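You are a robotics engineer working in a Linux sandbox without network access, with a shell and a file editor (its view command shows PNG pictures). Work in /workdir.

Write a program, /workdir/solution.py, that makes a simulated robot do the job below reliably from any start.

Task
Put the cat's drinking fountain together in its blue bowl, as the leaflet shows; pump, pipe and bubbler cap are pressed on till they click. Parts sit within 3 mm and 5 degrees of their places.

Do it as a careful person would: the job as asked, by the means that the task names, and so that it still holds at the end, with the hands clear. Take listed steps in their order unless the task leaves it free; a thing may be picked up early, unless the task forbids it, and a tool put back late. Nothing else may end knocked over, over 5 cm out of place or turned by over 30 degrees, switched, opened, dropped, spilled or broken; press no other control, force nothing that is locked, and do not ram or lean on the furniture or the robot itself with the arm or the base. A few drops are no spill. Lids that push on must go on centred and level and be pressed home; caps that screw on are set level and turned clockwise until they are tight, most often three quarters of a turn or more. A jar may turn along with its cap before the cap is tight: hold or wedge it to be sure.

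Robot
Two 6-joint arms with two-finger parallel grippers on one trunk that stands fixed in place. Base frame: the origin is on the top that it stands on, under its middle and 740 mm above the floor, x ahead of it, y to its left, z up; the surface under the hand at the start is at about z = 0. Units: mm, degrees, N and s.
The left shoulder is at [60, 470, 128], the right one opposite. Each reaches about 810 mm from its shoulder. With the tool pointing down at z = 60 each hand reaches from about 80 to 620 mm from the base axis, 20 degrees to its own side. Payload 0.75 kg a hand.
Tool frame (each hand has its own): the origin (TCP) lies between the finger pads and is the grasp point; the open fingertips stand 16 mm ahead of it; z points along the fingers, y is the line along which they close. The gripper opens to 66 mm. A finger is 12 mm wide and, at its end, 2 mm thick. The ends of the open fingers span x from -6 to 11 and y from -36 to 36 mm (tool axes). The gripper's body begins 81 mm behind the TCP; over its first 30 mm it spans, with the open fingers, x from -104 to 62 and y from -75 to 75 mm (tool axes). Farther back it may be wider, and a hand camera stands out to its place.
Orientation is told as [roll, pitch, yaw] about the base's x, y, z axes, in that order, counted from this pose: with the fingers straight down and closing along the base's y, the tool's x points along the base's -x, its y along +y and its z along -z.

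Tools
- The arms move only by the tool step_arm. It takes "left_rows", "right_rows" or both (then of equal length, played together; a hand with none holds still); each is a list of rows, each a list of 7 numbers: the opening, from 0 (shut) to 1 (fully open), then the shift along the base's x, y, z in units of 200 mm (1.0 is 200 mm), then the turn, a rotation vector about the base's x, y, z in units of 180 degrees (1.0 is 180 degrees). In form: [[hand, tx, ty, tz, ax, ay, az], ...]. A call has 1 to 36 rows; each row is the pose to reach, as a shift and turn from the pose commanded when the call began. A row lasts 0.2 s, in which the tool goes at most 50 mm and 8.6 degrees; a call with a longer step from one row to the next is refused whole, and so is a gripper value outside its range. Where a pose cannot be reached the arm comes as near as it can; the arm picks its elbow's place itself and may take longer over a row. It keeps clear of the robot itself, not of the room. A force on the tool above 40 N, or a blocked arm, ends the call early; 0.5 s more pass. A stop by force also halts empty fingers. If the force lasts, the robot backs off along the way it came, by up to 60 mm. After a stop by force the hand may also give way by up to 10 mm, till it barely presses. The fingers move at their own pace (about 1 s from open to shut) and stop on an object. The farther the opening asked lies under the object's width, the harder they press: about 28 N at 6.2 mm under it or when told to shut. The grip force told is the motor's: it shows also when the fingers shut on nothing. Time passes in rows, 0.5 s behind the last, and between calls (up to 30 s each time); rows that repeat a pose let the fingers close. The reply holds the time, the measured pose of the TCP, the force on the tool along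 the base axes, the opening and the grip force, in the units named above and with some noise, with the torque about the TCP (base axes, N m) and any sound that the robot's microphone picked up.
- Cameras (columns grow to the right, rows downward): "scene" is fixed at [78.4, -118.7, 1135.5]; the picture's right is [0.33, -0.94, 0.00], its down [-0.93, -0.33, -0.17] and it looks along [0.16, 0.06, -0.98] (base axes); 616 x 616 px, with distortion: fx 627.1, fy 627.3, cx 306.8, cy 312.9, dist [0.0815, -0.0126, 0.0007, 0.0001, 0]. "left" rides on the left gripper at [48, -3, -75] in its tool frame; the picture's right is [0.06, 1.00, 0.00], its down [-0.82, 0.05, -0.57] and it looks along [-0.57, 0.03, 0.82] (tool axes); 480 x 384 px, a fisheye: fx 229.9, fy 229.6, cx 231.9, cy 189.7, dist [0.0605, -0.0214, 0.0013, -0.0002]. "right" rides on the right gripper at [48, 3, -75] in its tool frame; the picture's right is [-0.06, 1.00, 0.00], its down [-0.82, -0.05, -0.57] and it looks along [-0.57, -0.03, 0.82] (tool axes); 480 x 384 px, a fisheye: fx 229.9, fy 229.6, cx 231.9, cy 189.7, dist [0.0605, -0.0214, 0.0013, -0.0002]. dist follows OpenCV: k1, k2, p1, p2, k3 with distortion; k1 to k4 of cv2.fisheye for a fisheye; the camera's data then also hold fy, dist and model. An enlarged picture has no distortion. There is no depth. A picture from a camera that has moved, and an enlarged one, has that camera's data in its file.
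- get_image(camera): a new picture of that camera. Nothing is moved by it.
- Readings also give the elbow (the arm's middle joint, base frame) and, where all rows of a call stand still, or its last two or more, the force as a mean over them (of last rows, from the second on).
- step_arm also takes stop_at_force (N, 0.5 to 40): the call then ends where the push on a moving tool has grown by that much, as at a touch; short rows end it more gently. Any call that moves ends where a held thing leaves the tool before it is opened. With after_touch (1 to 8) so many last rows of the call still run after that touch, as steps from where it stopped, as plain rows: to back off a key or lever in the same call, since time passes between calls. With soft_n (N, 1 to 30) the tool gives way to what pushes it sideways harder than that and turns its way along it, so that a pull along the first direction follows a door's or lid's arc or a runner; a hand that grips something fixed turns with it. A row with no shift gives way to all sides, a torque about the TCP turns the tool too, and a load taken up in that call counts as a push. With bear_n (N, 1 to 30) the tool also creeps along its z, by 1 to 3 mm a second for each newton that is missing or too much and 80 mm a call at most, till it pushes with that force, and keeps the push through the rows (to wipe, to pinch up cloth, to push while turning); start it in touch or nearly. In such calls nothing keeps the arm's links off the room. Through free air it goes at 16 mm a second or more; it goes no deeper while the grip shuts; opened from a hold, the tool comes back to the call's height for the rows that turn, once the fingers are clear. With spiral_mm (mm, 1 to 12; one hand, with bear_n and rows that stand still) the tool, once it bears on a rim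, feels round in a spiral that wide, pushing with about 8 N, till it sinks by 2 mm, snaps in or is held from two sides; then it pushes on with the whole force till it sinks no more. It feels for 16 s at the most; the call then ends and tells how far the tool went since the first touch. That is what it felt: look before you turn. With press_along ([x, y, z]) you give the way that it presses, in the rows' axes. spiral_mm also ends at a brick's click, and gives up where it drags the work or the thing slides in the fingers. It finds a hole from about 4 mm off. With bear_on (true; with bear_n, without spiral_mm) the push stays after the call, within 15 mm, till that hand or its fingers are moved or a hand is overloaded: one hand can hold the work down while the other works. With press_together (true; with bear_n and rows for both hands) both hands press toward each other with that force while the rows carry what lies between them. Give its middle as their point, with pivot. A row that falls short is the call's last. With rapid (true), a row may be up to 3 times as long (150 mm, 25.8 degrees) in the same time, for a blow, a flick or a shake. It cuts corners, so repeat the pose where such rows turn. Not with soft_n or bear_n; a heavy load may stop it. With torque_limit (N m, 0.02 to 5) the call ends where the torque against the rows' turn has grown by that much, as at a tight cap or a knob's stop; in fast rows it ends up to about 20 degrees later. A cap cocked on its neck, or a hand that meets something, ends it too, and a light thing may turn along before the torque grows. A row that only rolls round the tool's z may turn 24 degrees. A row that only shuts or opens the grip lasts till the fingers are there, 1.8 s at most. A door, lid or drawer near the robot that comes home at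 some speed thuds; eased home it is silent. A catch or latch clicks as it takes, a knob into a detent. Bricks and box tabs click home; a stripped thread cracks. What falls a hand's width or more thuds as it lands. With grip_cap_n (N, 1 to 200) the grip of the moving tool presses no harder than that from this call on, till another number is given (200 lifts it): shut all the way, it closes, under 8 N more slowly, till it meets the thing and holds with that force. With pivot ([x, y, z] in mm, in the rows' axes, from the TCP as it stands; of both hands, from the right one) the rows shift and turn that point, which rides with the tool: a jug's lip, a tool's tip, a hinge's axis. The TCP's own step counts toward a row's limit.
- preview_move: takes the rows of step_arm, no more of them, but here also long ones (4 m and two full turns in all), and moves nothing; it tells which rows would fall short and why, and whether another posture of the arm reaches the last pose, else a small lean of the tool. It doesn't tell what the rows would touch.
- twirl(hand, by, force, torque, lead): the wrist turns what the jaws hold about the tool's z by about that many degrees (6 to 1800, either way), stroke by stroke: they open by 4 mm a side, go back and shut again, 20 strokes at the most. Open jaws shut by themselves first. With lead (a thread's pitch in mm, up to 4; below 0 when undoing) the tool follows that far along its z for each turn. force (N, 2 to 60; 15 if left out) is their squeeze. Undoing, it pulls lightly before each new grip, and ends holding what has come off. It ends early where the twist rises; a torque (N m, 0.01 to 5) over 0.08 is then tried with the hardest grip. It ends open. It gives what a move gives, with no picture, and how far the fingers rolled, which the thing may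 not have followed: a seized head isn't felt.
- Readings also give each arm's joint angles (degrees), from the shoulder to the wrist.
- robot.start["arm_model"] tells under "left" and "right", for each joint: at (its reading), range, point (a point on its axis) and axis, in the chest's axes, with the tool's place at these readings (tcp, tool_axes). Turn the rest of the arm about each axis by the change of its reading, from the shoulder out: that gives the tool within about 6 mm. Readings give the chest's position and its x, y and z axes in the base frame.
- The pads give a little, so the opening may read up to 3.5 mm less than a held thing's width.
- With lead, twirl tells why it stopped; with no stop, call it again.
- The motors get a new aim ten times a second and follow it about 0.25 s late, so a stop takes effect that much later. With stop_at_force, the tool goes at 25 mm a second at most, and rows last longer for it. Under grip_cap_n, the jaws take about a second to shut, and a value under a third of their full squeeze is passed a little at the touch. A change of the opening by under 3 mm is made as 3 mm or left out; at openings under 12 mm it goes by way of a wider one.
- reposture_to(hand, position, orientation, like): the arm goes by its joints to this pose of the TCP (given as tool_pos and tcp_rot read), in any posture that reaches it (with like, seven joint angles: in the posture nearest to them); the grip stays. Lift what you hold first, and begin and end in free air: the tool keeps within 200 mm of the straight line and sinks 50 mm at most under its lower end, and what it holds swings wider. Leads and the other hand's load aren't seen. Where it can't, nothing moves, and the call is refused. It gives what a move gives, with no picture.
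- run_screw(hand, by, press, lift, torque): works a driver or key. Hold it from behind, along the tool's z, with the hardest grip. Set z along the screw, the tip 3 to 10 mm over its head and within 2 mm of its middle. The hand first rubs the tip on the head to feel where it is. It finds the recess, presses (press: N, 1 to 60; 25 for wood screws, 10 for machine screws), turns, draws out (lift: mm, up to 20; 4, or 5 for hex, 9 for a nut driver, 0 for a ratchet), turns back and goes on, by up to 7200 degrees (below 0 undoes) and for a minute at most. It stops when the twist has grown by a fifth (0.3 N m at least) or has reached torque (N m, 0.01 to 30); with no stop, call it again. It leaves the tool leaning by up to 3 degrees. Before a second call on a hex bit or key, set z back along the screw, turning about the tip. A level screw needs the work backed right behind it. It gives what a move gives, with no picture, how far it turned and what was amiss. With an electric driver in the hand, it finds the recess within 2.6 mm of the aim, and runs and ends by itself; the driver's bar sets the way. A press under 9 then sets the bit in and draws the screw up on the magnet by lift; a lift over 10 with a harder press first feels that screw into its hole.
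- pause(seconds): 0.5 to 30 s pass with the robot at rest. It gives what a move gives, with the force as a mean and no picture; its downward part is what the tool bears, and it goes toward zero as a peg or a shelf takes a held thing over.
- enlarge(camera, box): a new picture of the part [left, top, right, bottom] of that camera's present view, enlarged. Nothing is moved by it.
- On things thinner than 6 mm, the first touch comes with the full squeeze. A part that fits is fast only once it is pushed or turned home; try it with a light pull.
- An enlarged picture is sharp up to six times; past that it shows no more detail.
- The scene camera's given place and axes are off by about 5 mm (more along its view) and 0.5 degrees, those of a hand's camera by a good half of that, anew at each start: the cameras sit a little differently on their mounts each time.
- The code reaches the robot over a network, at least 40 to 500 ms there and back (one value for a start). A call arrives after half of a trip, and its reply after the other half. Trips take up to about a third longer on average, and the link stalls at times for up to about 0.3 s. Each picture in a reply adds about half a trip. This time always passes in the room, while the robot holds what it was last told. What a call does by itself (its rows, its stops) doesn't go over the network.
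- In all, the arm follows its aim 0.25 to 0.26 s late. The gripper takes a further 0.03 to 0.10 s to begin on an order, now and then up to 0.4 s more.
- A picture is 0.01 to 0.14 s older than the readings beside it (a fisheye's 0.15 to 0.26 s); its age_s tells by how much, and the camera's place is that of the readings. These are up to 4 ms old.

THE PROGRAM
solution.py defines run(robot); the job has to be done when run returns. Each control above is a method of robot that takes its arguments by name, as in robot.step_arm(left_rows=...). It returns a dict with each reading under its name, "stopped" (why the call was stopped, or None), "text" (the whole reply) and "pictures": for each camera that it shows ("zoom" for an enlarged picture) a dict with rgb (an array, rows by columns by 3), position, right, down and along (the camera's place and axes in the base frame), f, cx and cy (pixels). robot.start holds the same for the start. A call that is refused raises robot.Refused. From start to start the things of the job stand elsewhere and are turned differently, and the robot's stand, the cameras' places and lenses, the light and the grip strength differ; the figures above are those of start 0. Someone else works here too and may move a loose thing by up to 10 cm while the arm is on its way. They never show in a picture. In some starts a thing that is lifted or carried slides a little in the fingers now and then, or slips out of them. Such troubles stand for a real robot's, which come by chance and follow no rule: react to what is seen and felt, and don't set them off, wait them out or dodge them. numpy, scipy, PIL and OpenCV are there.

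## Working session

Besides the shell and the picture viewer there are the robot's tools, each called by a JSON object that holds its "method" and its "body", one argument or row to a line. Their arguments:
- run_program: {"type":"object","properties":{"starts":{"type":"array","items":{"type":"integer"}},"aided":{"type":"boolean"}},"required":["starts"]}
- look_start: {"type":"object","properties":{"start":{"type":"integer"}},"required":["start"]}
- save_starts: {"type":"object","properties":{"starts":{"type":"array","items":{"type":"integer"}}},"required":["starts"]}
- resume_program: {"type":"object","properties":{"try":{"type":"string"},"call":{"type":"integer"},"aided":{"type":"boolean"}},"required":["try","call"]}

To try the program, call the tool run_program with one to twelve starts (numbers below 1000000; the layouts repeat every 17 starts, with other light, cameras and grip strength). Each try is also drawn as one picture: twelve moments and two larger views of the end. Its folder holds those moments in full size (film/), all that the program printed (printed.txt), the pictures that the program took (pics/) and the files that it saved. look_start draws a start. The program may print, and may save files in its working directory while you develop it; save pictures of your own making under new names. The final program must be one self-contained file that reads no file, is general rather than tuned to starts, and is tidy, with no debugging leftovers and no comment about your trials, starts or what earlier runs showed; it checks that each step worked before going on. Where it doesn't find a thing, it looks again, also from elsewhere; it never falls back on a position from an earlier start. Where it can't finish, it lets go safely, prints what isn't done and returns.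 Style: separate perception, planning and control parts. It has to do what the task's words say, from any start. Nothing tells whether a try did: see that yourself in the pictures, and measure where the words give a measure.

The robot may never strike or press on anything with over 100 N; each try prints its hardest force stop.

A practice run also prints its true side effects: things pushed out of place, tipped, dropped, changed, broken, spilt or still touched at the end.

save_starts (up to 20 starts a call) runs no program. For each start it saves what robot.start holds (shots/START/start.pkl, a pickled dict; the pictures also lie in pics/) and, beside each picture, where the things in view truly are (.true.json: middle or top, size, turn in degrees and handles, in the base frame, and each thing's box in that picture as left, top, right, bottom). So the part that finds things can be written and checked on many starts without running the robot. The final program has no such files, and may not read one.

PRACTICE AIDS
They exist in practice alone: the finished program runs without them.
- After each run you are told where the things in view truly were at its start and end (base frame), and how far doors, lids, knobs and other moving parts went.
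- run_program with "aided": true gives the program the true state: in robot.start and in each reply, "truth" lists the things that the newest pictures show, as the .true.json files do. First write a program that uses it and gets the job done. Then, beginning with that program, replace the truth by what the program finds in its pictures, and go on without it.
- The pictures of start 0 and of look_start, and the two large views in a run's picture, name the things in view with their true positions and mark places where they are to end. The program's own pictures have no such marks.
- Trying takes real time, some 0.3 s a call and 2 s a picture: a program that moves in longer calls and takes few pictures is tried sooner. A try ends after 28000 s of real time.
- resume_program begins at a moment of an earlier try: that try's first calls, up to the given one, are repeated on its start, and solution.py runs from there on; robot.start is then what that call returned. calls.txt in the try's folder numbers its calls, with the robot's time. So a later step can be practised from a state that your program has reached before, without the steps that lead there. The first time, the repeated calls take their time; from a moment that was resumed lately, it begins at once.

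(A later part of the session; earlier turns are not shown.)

View /workdir/tmp/a.png

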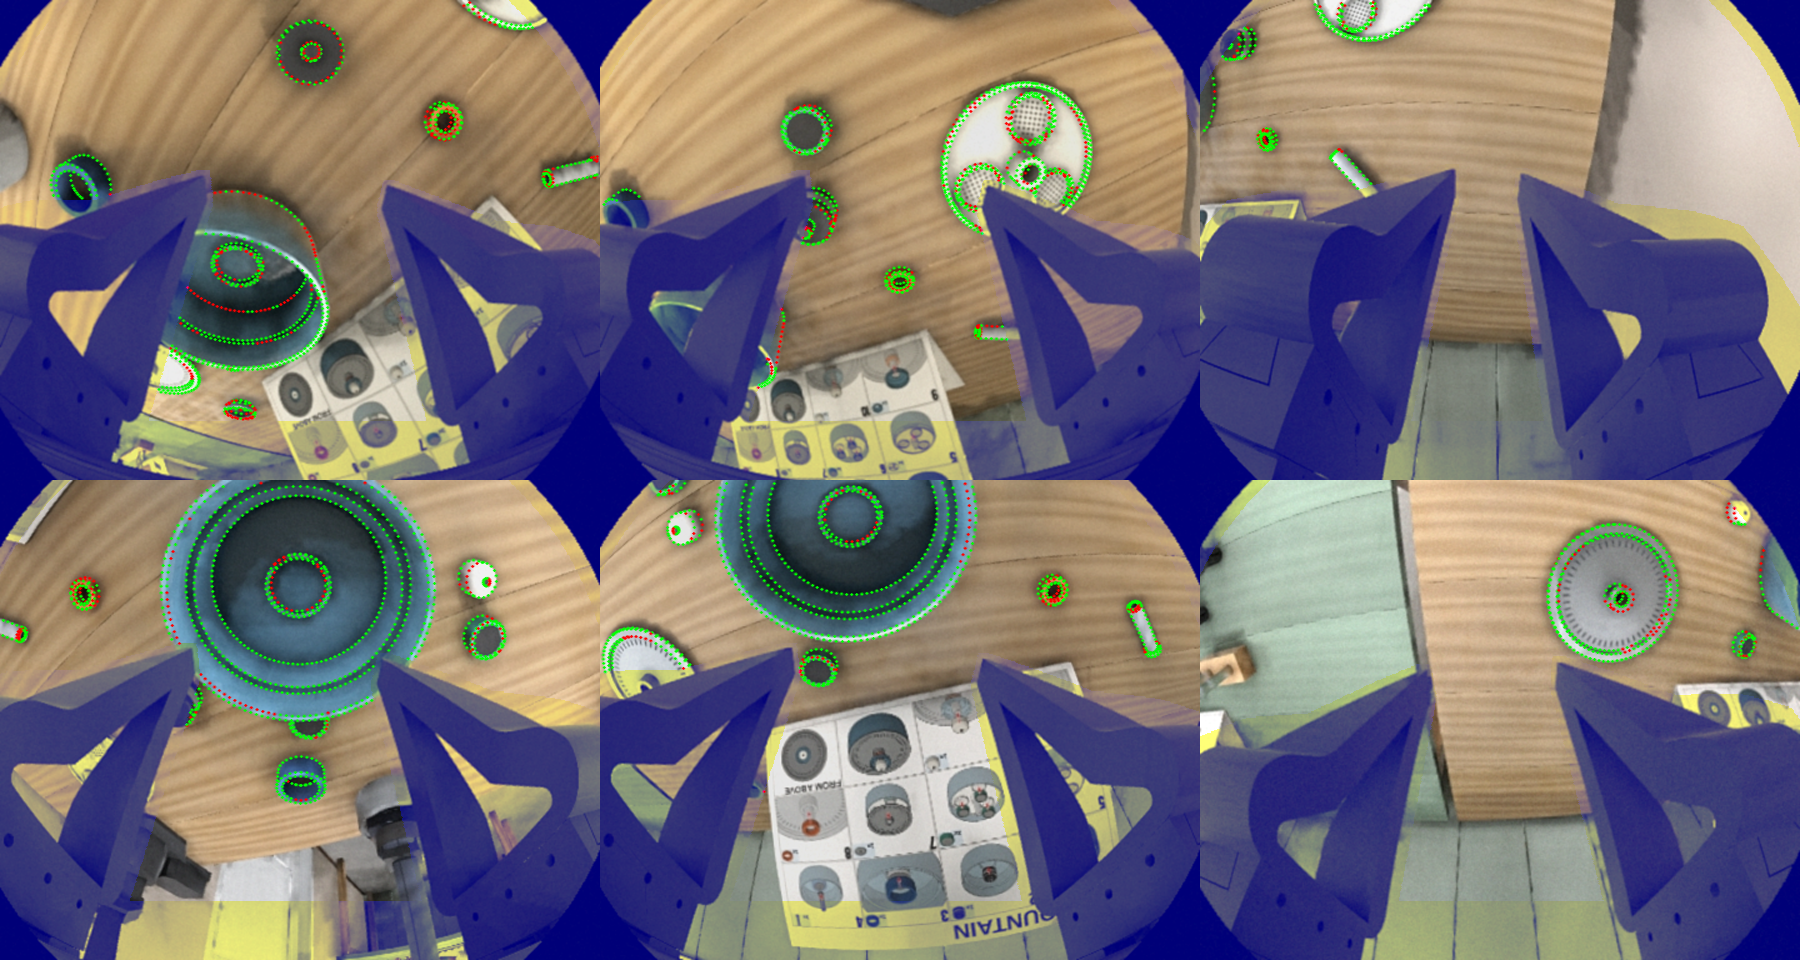

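```bash
cd /workdir; ls -la . src dev runs; wc -l src/*.py dev/*.py
```

```text
.:
total 44
drwxr-xr-x  9 agent agent 4096 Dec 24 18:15 .
drwxr-xr-x 22 root  root  4096 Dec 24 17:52 ..
drwxr-xr-x  3 agent agent 4096 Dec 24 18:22 dev
-rw-r--r--  1 agent agent  748 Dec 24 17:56 mont.py
drwxr-xr-x  2 agent agent 4096 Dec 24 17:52 pics
drwxr-xr-x 10 agent agent 4096 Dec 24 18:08 runs
drwxr-xr-x 19 agent agent 4096 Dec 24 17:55 shots
-rw-r--r--  1 agent agent 2264 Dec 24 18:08 solution.py
drwxr-xr-x  2 agent agent 4096 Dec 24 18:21 src
drwxr-xr-x  3 agent agent 4096 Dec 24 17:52 start0
drwxr-xr-x  2 agent agent 4096 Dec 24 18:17 tmp

dev:
total 125392
drwxr-xr-x 3 agent agent      4096 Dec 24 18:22 .
drwxr-xr-x 9 agent agent      4096 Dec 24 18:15 ..
drwxr-xr-x 2 agent agent      4096 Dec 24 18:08 __pycache__
-rw-r--r-- 1 agent agent      5063 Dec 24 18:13 base.py
-rw-r--r-- 1 agent agent    101860 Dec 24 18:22 cal.pkl
-rw-r--r-- 1 agent agent 128231148 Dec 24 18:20 fing.pkl
-rw-r--r-- 1 agent agent      1349 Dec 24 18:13 fr.py
-rw-r--r-- 1 agent agent       722 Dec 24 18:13 fr2.py
-rw-r--r-- 1 agent agent      1903 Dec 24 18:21 lib.py
-rw-r--r-- 1 agent agent       748 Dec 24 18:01 mont.py
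-rw-r--r-- 1 agent agent      2705 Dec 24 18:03 prof.py
-rw-r--r-- 1 agent agent       779 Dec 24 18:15 t1.py
-rw-r--r-- 1 agent agent      2637 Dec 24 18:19 t2.py
-rw-r--r-- 1 agent agent      1224 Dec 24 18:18 t3.py
-rw-r--r-- 1 agent agent      1741 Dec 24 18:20 t4.py
-rw-r--r-- 1 agent agent      2347 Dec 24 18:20 t5.py
-rw-r--r-- 1 agent agent      2081 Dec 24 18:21 t6.py

runs:
total 40
drwxr-xr-x 10 agent agent 4096 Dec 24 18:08 .
drwxr-xr-x  9 agent agent 4096 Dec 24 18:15 ..
drwxr-xr-x  3 agent agent 4096 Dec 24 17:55 002_start1
drwxr-xr-x  4 agent agent 4096 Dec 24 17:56 003_start2
drwxr-xr-x  4 agent agent 4096 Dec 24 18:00 004_start0
drwxr-xr-x  4 agent agent 4096 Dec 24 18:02 005_start11
drwxr-xr-x  4 agent agent 4096 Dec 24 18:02 005_start14
drwxr-xr-x  4 agent agent 4096 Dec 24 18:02 005_start16
drwxr-xr-x  4 agent agent 4096 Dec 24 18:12 006_start0
drwxr-xr-x  4 agent agent 4096 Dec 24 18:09 006_start16

src:
total 40
drwxr-xr-x 2 agent agent  4096 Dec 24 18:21 .
drwxr-xr-x 9 agent agent  4096 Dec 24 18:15 ..
-rw-r--r-- 1 agent agent  2530 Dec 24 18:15 a_geometry.py
-rw-r--r-- 1 agent agent  6359 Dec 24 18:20 b_shapes.py
-rw-r--r-- 1 agent agent 10116 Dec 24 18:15 c_edges.py
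-rw-r--r-- 1 agent agent  4667 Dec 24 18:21 d_hand.py
   87 src/a_geometry.py
  110 src/b_shapes.py
  200 src/c_edges.py
   98 src/d_hand.py
   92 dev/base.py
   20 dev/fr.py
   11 dev/fr2.py
   32 dev/lib.py
   14 dev/mont.py
   43 dev/prof.py
   16 dev/t1.py
   45 dev/t2.py
   20 dev/t3.py
   31 dev/t4.py
   38 dev/t5.py
   32 dev/t6.py
  889 total
```

```bash
cd /workdir; cat src/a_geometry.py src/b_shapes.py
```

```text
"""Puts the cat's drinking fountain together in its bowl, in the order of the leaflet."""
import cv2
import numpy as np
from scipy import ndimage
from scipy.optimize import least_squares
from scipy.spatial.transform import Rotation

# ======================================================================================
# Geometry. Lengths are in mm, angles in degrees, poses are 4 x 4 matrices.
# ======================================================================================

UP = np.array([0.0, 0.0, 1.0])
TOOL_DOWN = np.diag([-1.0, 1.0, -1.0])


def unit(v):
    v = np.asarray(v, float)
    return v / (np.linalg.norm(v, axis=-1, keepdims=True) + 1e-12)


def rot_y(angle):
    c, s = np.cos(np.radians(angle)), np.sin(np.radians(angle))
    return np.array([[c, 0, s], [0, 1.0, 0], [-s, 0, c]])


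def rot_z(angle):
    c, s = np.cos(np.radians(angle)), np.sin(np.radians(angle))
    return np.array([[c, -s, 0], [s, c, 0], [0, 0, 1.0]])


def rot_vec(vector):
    return Rotation.from_rotvec(vector, degrees=True).as_matrix()


def vec_of(rotation):
    return Rotation.from_matrix(rotation).as_rotvec(degrees=True)


def angle_between(a, b):
    return float(np.degrees(np.arccos(np.clip(unit(a) @ unit(b), -1, 1))))


def rot_between(a, b):
    """The shortest turn that takes direction a to direction b."""
    return rot_vec(unit(np.cross(a, b) + [1e-12, 0, 0]) * angle_between(a, b))


def bearing(v):
    return float(np.degrees(np.arctan2(v[1], v[0])))


def pose(position=(0, 0, 0), rotation=np.eye(3)):
    matrix = np.eye(4)
    matrix[:3, :3], matrix[:3, 3] = rotation, position
    return matrix


def inverse(matrix):
    return pose(-matrix[:3, :3].T @ matrix[:3, 3], matrix[:3, :3].T)


def apply(matrix, points):
    return np.asarray(points, float) @ matrix[:3, :3].T + matrix[:3, 3]


def shifted(matrix, shift):
    return pose(matrix[:3, 3] + shift, matrix[:3, :3])


def twist(six):
    """A small pose change from three shifts and a rotation vector."""
    return pose(six[:3], rot_vec(six[3:]))


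def six_of(matrix):
    return np.r_[matrix[:3, 3], vec_of(matrix[:3, :3])]


def circle(radius, height, count, centre=(0, 0)):
    a = np.arange(count) * 2 * np.pi / count
    return np.stack([centre[0] + radius * np.cos(a), centre[1] + radius * np.sin(a),
                     np.full(count, float(height))], 1)


def tool_rotation(heading, lean):
    """Fingers down and leaning toward the heading; the hand camera looks that way too."""
    return rot_z(heading) @ rot_y(-lean) @ TOOL_DOWN


# ======================================================================================
# The parts: bodies of revolution, standing on z = 0 as they are to be fitted.
# ======================================================================================

class Shape:
    """A cross-section of (radius, height, weight) corners, anticlockwise, and painted circles.

    The weight tells how well a corner shows where it does not lie on the outline.
    """

    def __init__(self, section, marks=(), fittings=()):
        section = np.array(section, float)
        self.start, self.end = section[:, :2], np.roll(section[:, :2], -1, 0)
        faces = (self.end - self.start)[:, ::-1] * [1, -1]
        self.edges = [(*corner, np.array([faces[i - 1], faces[i]])) for i, corner in enumerate(section) if corner[0]]
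        self.edges += [(*mark, np.zeros((2, 2))) for mark in marks]
        self.fittings = fittings
        self.radius, self.height = section[:, 0].max(), section[:, 1].max()

    def outline(self, eye, spacing):
        """Points, tangents and weights along the edges and the outline seen from the eye."""
        points, tangents, weights = [], [], []
        for radius, height, weight, faces in self.edges:
            ring = circle(radius, height, int(np.clip(2 * np.pi * radius / spacing, 14, 150)))
            sight = np.stack([ring[:, :2] @ eye[:2] / radius - radius, eye[2] - ring[:, 2]], 1)
            weight = np.where((sight @ faces.T).prod(1) < 0, max(weight, 1.0), weight)
            ring = ring[weight > 0]
            points.append(ring)
            tangents.append(unit(ring[:, [1, 0, 2]] * [-1, 1, 0]))
            weights.append(weight[weight > 0])
        reach, facing = np.hypot(eye[0], eye[1]) + 1e-9, np.arctan2(eye[1], eye[0])
        for (r0, z0), (r1, z1) in zip(self.start, self.end):
            if z1 - z0 < 2.6 or r0 == 0:
                continue
            cosine = (r0 + (r1 - r0) / (z1 - z0) * (eye[2] - z0)) / reach
            if abs(cosine) >= 1:
                continue
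            count = max(1, int((z1 - z0) / spacing))
            t = (np.arange(count)[:, None] + 0.5) / count
            for a in facing + np.arccos(cosine) * np.array([1, -1]):
                foot = np.array([r0 * np.cos(a), r0 * np.sin(a), z0])
                span = np.array([r1 * np.cos(a), r1 * np.sin(a), z1]) - foot
                points.append(foot + t * span)
                tangents.append(np.tile(unit(span), (count, 1)))
                weights.append(np.ones(count))
        for shape, place in self.fittings:
            p, t, w = shape.outline(eye - place, spacing)
            points.append(p + place)
            tangents.append(t)
            weights.append(w)
        return np.vstack(points), np.vstack(tangents), np.concatenate(weights)

    def hides(self, points, eye):
        """Which of the points this body hides from the eye."""
        ray = unit(eye - points)
        hidden = np.zeros(len(points), bool)
        middle = UP * self.height / 2 - points
        miss = np.linalg.norm(np.cross(middle, ray), axis=1)
        near = miss < np.hypot(self.radius, self.height / 2)
        p, d = points[near, None, :], ray[near, None, :]
        (r0, z0), (r1, z1) = self.start.T, self.end.T
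        flat = z0 == z1
        slope = (r1 - r0) / np.where(flat, 1, z1 - z0)
        base, growth = r0 + slope * (p[..., 2] - z0), slope * d[..., 2]
        a = d[..., 0] ** 2 + d[..., 1] ** 2 - growth ** 2
        b = p[..., 0] * d[..., 0] + p[..., 1] * d[..., 1] - base * growth
        c = p[..., 0] ** 2 + p[..., 1] ** 2 - base ** 2
        limit = np.linalg.norm(eye - p, axis=-1)
        with np.errstate(all="ignore"):
            t = (z0 - p[..., 2]) / d[..., 2]
            r = np.hypot(p[..., 0] + t * d[..., 0], p[..., 1] + t * d[..., 1])
            hit = flat & (t > 0.3) & (t < limit) & ((r - r0) * (r - r1) < 0)
            root = np.sqrt(b * b - a * c)
            for t in ((-b + root) / a, (-b - root) / a):
                z = p[..., 2] + t * d[..., 2]
                hit |= ~flat & (t > 0.3) & (t < limit) & ((z - z0) * (z - z1) < 0)
        hidden[near] = hit.any(1)
        for shape, place in self.fittings:
            hidden |= shape.hides(points - place, eye - place)
        return hidden


POCKET_CIRCLE, TRAY_FLOOR = 47.0, 3.0
POCKET = Shape([(23.8, 3, 0.4), (23.8, 9, 1), (22.0, 9, 0.7), (20.8, 7.8, 0.2), (20.8, 3.3, 0.4)])
POCKET_PLACES = circle(POCKET_CIRCLE, 0, 3)
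SHAPES = {
    "bowl": Shape([(0, 0, 0), (79, 0, 0), (80.5, 2, 0), (86.8, 75, 0), (87.4, 77.3, 0), (86.6, 78.9, 0), (85.2, 79.8, 0),
                   (83.7, 79.3, 0), (83.1, 77.8, 0.2), (81.4, 48, 0.7), (75, 48, 0.8), (74, 6, 0.3), (26.5, 6, 0.3),
                   (26.5, 12, 1), (23.9, 12, 0.8), (22.7, 10.8, 0), (22.7, 6, 0.2), (0, 6, 0)]),
    "pump": Shape([(0, 0, 0), (20.7, 0, 0), (22, 1.3, 1), (22, 32.4, 1), (20.5, 34, 0.5), (6, 34, 0.3),
                   (6, 46.7, 0.4), (4.8, 48, 0.4), (0, 48, 0)], marks=[(22.1, 11.8, 1), (22.1, 23.8, 1)]),
    "sleeve": Shape([(22.8, 1, 0.5), (23.8, 0, 0), (29.5, 0, 1), (29.5, 26, 1), (22.8, 26, 1)]),
    "pipe": Shape([(7.4, 0, 0.7), (12, 0, 1), (12, 6, 1), (9, 6, 0.5), (9, 88.8, 0.5), (7.8, 90, 0.6),
                   (6.2, 90, 1), (6.2, 1.2, 0)]),
    "tray": Shape([(9.7, 1.7, 0.7), (11.2, 0, 0), (78, 0, 0), (79.5, 1.4, 0.7), (79.5, 8, 1), (76.5, 8, 1),
                   (76.5, 3, 0.3), (15, 3, 0.5), (15, 24, 1), (9.7, 24, 1)],
                  fittings=[(POCKET, place) for place in POCKET_PLACES]),
    "pod": Shape([(0, 0, 0), (19, 0, 0), (20, 1, 1), (20, 16, 1), (19, 17, 0.4), (0, 17, 0)],
                 marks=[(16.5, 17.05, 1.5)]),
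    "dish": Shape([(9.7, 1.7, 0.7), (11.2, 0, 0), (78, 0, 0), (82, 5, 0), (89, 5, 0), (89, 8, 0.7), (78.3, 8, 1),
                   (75.5, 3, 0.5), (16, 3, 0.7), (16, 20, 1), (9.7, 20, 1.5)]),
    "ring": Shape([(9.4, 1.2, 0.5), (10.8, 0, 0), (14.8, 0, 0), (16, 1.2, 1), (16, 8.8, 1), (14.8, 10, 0.4),
                   (10.8, 10, 0.5), (9.4, 8.8, 1)]),
    "cup": Shape([(9.7, 1.6, 0.7), (11.2, 0, 0), (20, 0, 0), (21, 1.4, 0.3), (29, 10, 1), (29, 20, 1), (26, 20, 1),
                  (26, 10, 0.6), (20, 4, 0.6), (9.7, 4, 1)]),
    "cap": Shape([(9.3, 0, 0), (16, 0, 1), (16, 15, 0.2), (12.2, 20, 0), (7, 22.3, 0), (3.5, 23, 1.5),
                  (0, 23, 0), (0, 14, 0), (9.3, 14, 0)]),
}
```

```bash
cd /workdir; cat src/c_edges.py src/d_hand.py
```

```text
# ======================================================================================
# Perception: pictures, and fitting known edges to them.
# ======================================================================================

class View:
    """One picture with its lens, and the pose that is taken for its camera."""

    def __init__(self, picture):
        self.rgb = picture["rgb"].astype(np.float32)
        self.size = np.array(self.rgb.shape[1::-1])
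        self.focal = np.array([picture["f"], picture.get("fy", picture["f"])])
        self.centre = np.array([picture["cx"], picture["cy"]])
        self.model, self.dist = picture.get("model"), picture.get("dist")
        u, _, vt = np.linalg.svd(np.array([picture["right"], picture["down"], picture["along"]]).T)
        self.pose = pose(picture["position"], u @ vt)
        self.clear = np.ones(self.rgb.shape[:2], np.uint8)
        if self.model == "fisheye":
            self.clear[:] = 0
            cv2.circle(self.clear, tuple(int(c) for c in self.centre), FISHEYE_RADIUS, 1, -1)

    def pixels(self, points):
        """Where points, given in the camera's frame, show in the picture."""
        xy, z = points[..., :2], points[..., 2:]
        if self.model == "fisheye":
            r = np.linalg.norm(xy, axis=-1, keepdims=True) + 1e-9
            angle = np.minimum(np.arctan2(r, z), 1.6)
            flat = xy / r * angle * np.polyval([*self.dist[::-1], 1], angle ** 2)
        else:
            flat = np.clip(xy / np.maximum(z, 1e-3), -3, 3)
            if self.model == "radial":
                k1, k2, p1, p2, k3 = self.dist
                r2 = np.minimum((flat ** 2).sum(-1, keepdims=True), 1.5)
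                flat = (flat * (np.polyval([k3, k2, k1, 1], r2) + 2 * flat @ [[p2], [p1]])
                        + r2 * np.array([p2, p1]))
        return flat * self.focal + self.centre

    def project(self, points):
        return self.pixels(apply(inverse(self.pose), points))

    def shows(self, pixels):
        u, v = np.moveaxis(np.round(pixels).astype(int), -1, 0)
        inside = (u > 1) & (v > 1) & (u < self.size[0] - 2) & (v < self.size[1] - 2)
        return inside & (self.clear[np.where(inside, v, 0), np.where(inside, u, 0)] > 0)


FISHEYE_RADIUS = 258


def sample(image, pixels):
    """The image at the pixels, of any array shape, interpolated."""
    flat = pixels.reshape(-1, 2).astype(np.float32)
    grid = np.vstack([flat, np.zeros((-len(flat) % 1024, 2), np.float32)]).reshape(-1, 1024, 2)
    values = cv2.remap(image, grid, None, cv2.INTER_LINEAR, borderMode=cv2.BORDER_REPLICATE)
    return values.reshape(len(grid) * 1024, -1)[:len(flat)].reshape(*pixels.shape[:-1], -1)


class Model:
    """Bodies that move as one: (shape, pose in the model) pairs."""

    def __init__(self, bodies):
        self.bodies = list(bodies)

    def hides(self, points, eye):
        hidden = np.zeros(len(points), bool)
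        for shape, place in self.bodies:
            back = inverse(place)
            hidden |= shape.hides(apply(back, points), apply(back, eye))
        return hidden

    def outline(self, eye, focal):
        """The edges that can be seen from the eye, about every four pixels."""
        pieces = []
        for shape, place in self.bodies:
            local = apply(inverse(place), eye)
            points, tangents, weights = shape.outline(local, 4 * np.linalg.norm(local) / focal)
            pieces.append((apply(place, points), tangents @ place[:3, :3].T, weights))
        points, tangents, weights = (np.concatenate(part) for part in zip(*pieces))
        seen = ~self.hides(points + 0.02 * unit(eye - points), eye)
        return points[seen], tangents[seen], weights[seen]


class EdgeProbe:
    """The picture's edges across each edge point of a model at a given pose."""

    STEP = 0.5

    def __init__(self, view, model, place, reach, screens=()):
        to_camera = inverse(view.pose) @ place
        eye = inverse(to_camera)[:3, 3]
        points, tangents, weights = model.outline(eye, view.focal[0])
        keep = view.shows(view.pixels(apply(to_camera, points)))
        for screen, screen_place in screens:
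            back = inverse(screen_place) @ place
            keep[keep] = ~screen.hides(apply(back, points[keep]), apply(back, eye))
        self.points, tangents, self.weights = points[keep], tangents[keep], weights[keep]
        self.count = len(self.points)
        if self.count < 8:
            self.count = 0
            return

        def image_of(p):
            return view.pixels(apply(to_camera, p))

        self.pixels = image_of(self.points)
        along = unit(image_of(self.points + 0.05 * tangents) - self.pixels)
        self.normals = along[:, ::-1] * [1, -1]
        moves = [np.tile(axis, (self.count, 1)) for axis in np.eye(3)]
        moves += [np.radians(np.cross(axis, self.points)) for axis in np.eye(3)]
        self.slopes = np.stack([((image_of(self.points + 0.01 * move) - self.pixels) * self.normals).sum(1) * 100
                                for move in moves], 1)
        self.offsets = np.arange(-reach, reach + 0.1, self.STEP)
        line = self.pixels[:, None] + self.offsets[:, None] * self.normals[:, None]
        colour = np.mean([sample(view.rgb, line + side * along[:, None]) for side in (-1.6, 0, 1.6)], 0)
        change = np.linalg.norm(ndimage.gaussian_filter1d(colour, 1.3, axis=1, order=1), axis=2) / self.STEP
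        change *= view.shows(line)
        left, middle, right = change[:, :-2], change[:, 1:-1], change[:, 2:]
        row, column = np.nonzero((middle > left) & (middle >= right) & (left > 0) & (right > 0))
        a, b, c = left[row, column], middle[row, column], right[row, column]
        contrast = b / (ndimage.uniform_filter1d(colour.mean(2), 7, axis=1)[row, column + 1] + 25)
        self.peaks = np.zeros(change.shape)
        self.places = np.tile(self.offsets, (self.count, 1))
        self.peaks[row, column + 1] = contrast ** 2 / (contrast ** 2 + 0.07 ** 2)
        self.places[row, column + 1] += self.STEP * 0.5 * (a - c) / (a - 2 * b + c)

    def attraction(self, width):
        """For each offset of each point: how well its best edge suits, and where that edge lies."""
        best, target = np.zeros(self.peaks.shape), np.zeros(self.peaks.shape)
        span = int(np.ceil(2.5 * width / self.STEP))
        peaks, places = (np.pad(table, ((0, 0), (span, span))) for table in (self.peaks, self.places))
        for start in range(2 * span + 1):
            window = slice(start, start + len(self.offsets))
            suits = peaks[:, window] * np.exp(-0.5 * ((places[:, window] - self.offsets) / width) ** 2)
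            better = suits > best
            best[better], target[better] = suits[better], places[:, window][better]
        return best, target

    def pull(self, tables, changes):
        index = np.round((changes @ self.slopes.T - self.offsets[0]) / self.STEP).astype(int)
        inside = (index >= 0) & (index < len(self.offsets))
        rows, index = np.arange(self.count), np.where(inside, index, 0)
        return tables[0][rows, index] * inside * self.weights, tables[1][rows, index]


class Fit:
    """A model's fitted pose, the information matrix from the edges and the share of edges found."""

    def __init__(self, place, information, support, count):
        self.pose, self.information, self.support, self.count = place, information, support, count


EDGE_NOISE = 1.5


def fit_model(views, model, guess, spread, screens=(), tries=120):
    """Fits the model's pose to the edges in the views.

    spread is the doubt in the guess: a 6 x 6 covariance or six deviations, in the model's axes.
    screens are (model, pose) pairs that may hide it. Many starting poses are tried at once.
    """
    spread = np.asarray(spread, float)
    covariance = np.diag(spread ** 2) if spread.ndim == 1 else spread
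    covariance = covariance + 1e-6 * np.eye(6)
    prior = np.linalg.inv(covariance)
    scatter = np.random.default_rng(0).multivariate_normal(np.zeros(6), covariance, tries)
    scatter[0] = 0
    place = guess
    for stage in range(3):
        probes = [EdgeProbe(view, model, place, 4, screens) for view in views]
        views_used = [view for view, probe in zip(views, probes) if probe.count]
        probes = [probe for probe in probes if probe.count]
        if not probes:
            return Fit(guess, np.zeros((6, 6)), 0.0, 0)
        changes, widths = np.zeros((1, 6)), (1.0, 0.7, 0.7)
        if stage < 2:
            changes = scatter
            doubt = max(np.percentile((scatter @ probe.slopes.T).std(0), 80) for probe in probes)
            if stage == 1:
                changes, doubt = scatter[:tries // 3] * min(1, 2.0 / (doubt + 1e-6)), min(doubt, 2.0)
            probes = [EdgeProbe(view, model, place, int(min(2.5 * doubt + 4, 60)), screens) for view in views_used]
            widths = np.geomspace(np.clip(doubt / 3, 1.0, 4.0), 0.8, 4)
        so_far = six_of(inverse(guess) @ place)
        for width in widths:
            tables = [probe.attraction(width) for probe in probes]
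            for _ in range(4):
                information, push = np.zeros((len(changes), 6, 6)), np.zeros((len(changes), 6))
                score = np.zeros(len(changes))
                for probe, table in zip(probes, tables):
                    weight, target = probe.pull(table, changes)
                    pairs = (probe.slopes[:, :, None] * probe.slopes[:, None, :]).reshape(-1, 36)
                    information += (weight @ pairs).reshape(-1, 6, 6) / EDGE_NOISE ** 2
                    push += (weight * target) @ probe.slopes / EDGE_NOISE ** 2
                    score += weight.sum(1)
                changes = np.linalg.solve(information + prior, (push - prior @ so_far)[..., None])[..., 0]
        total = changes + so_far
        best = np.argmax(score - 0.5 * ((total @ prior) * total).sum(1))
        place = place @ twist(changes[best])
    weight_sum = sum(probe.weights.sum() for probe in probes)
    return Fit(place, information[best], score[best] / weight_sum, sum(probe.count for probe in probes))


# ======================================================================================
# The robot's build: fingers, hand camera and the arm's kinematics.
# ======================================================================================

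FULL_OPENING = 66.0
FINGERTIP = 16.0


class Fingers:
    """The two fingers in the tool's frame, at a given opening."""

    EDGES = np.array([[(9.2, 0.8, 12.2), (16.1, 15.3, -21.9)],
                      [(1.1, -0.1, 16.2), (-3.1, 0.1, 15.0)],
                      [(-2.9, 0.15, 14.1), (-16.1, 3.8, -23.3)]])
    BLOCKS = ([(8.5, -0.3, 16.5), (8.5, 2, 16.5), (-3.5, -0.3, 16.5), (-3.5, 2, 16.5),
               (21, 6, -40), (21, 24, -40), (-32, 7.5, -58), (-32, 28, -58)],
              [(23, 6.5, -33), (23, 27, -33), (27, 7, -44), (27, 29, -44),
               (20, 7, -85), (20, 34, -85), (-32, 8, -60), (-32, 8, -85), (-32, 34, -85), (-32, 30, -58)])

    def __init__(self, gap):
        self.gap = gap

    def both(self, points):
        one = np.asarray(points, float) + [0, self.gap / 2, 0]
        return one, one * [1, -1, 1]

    def outline(self, eye, focal):
        points, tangents = [], []
        for a, b in np.concatenate(self.both(self.EDGES)):
            count = int(np.linalg.norm(b - a) * 0.7) + 4
            points.append(np.linspace(a, b, count))
            tangents.append(np.tile(unit(b - a), (count, 1)))
        return np.vstack(points), np.vstack(tangents), np.ones(sum(map(len, points)))

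    def blank(self, view, mount):
        """Marks the part of a hand camera's view that the gripper fills."""
        mask = np.zeros_like(view.clear)
        for block in self.BLOCKS:
            for corners in self.both(block):
                t = np.linspace(0, 1, 9)[:, None, None, None]
                points = apply(inverse(mount), (corners[:, None] * t + corners * (1 - t)).reshape(-1, 3))
                points = points[points[:, 2] > 0.35 * np.linalg.norm(points, axis=1)]
                cv2.fillConvexPoly(mask, cv2.convexHull(view.pixels(points).round().astype(np.int32)), 1)
        if view.model == "fisheye":
            mask[-45:] = 1
        view.clear[cv2.dilate(mask, np.ones((5, 5), np.uint8)) > 0] = 0


class Linkage:
    """One arm's kinematics. Joint angles are counted alike for both arms."""

    def __init__(self, model, chest):
        points = np.array(model["point"]) + chest
        self.shoulder = points[1]
        self.upper, self.fore = np.linalg.norm(points[3] - points[1]), np.linalg.norm(points[5] - points[3])
        self.hand = np.linalg.norm(model["tcp"] + chest - points[5])
        sense = np.sign(model["axis"][0][2])
        self.sense = np.array([sense, 1, 1, sense, 1, sense])
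        self.limits = np.delete(np.array(model["range"], float), 2, 0)
        self.bend = UPPER_ARM_BEND

    def frames(self, q):
        """The tool's pose, a point on each joint's axis, and the axes."""
        base = rot_z(q[0])
        elbow = self.shoulder + (base @ rot_y(q[1] + self.bend))[:, 2] * self.upper
        fore = base @ rot_y(q[1] + q[2])
        wrist = elbow + fore[:, 2] * self.fore
        rolled = fore @ rot_z(q[3])
        hand = rolled @ rot_y(q[4]) @ rot_z(q[5])
        return (pose(wrist + hand[:, 2] * self.hand, hand),
                np.array([self.shoulder, self.shoulder, elbow, wrist, wrist, wrist]),
                np.array([UP, base[:, 1], base[:, 1], fore[:, 2], rolled[:, 1], hand[:, 2]]))

    def forward(self, q):
        return self.frames(q)[0]

    def jacobian(self, q):
        """The tool's shift (mm) and turn (degrees) for a degree of each joint."""
        tool, points, axes = self.frames(q)
        return np.vstack([np.radians(np.cross(axes, tool[:3, 3] - points)).T, axes.T])

    def solve(self, tool):
        """The elbow-up joint angles for a pose of the tool, or None beyond the arm's length."""
        wrist = tool[:3, 3] - tool[:3, 2] * self.hand - self.shoulder
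        d = np.linalg.norm(wrist)
        if not 30 < d < self.upper + self.fore - 0.01:
            return None
        heading, slope = bearing(wrist), np.degrees(np.arctan2(np.hypot(wrist[0], wrist[1]), wrist[2]))
        inner = np.degrees(np.arccos((self.upper ** 2 + d * d - self.fore ** 2) / (2 * self.upper * d)))
        outer = np.degrees(np.arccos((self.fore ** 2 + d * d - self.upper ** 2) / (2 * self.fore * d)))
        m = (rot_z(heading) @ rot_y(slope + outer)).T @ tool[:3, :3]
        return np.array([heading, slope - inner - self.bend, inner + outer + self.bend, bearing(m[:, 2]),
                         np.degrees(np.arccos(np.clip(m[2, 2], -1, 1))), bearing([-m[2, 0], m[2, 1]])])


UPPER_ARM_BEND = 11.225
```

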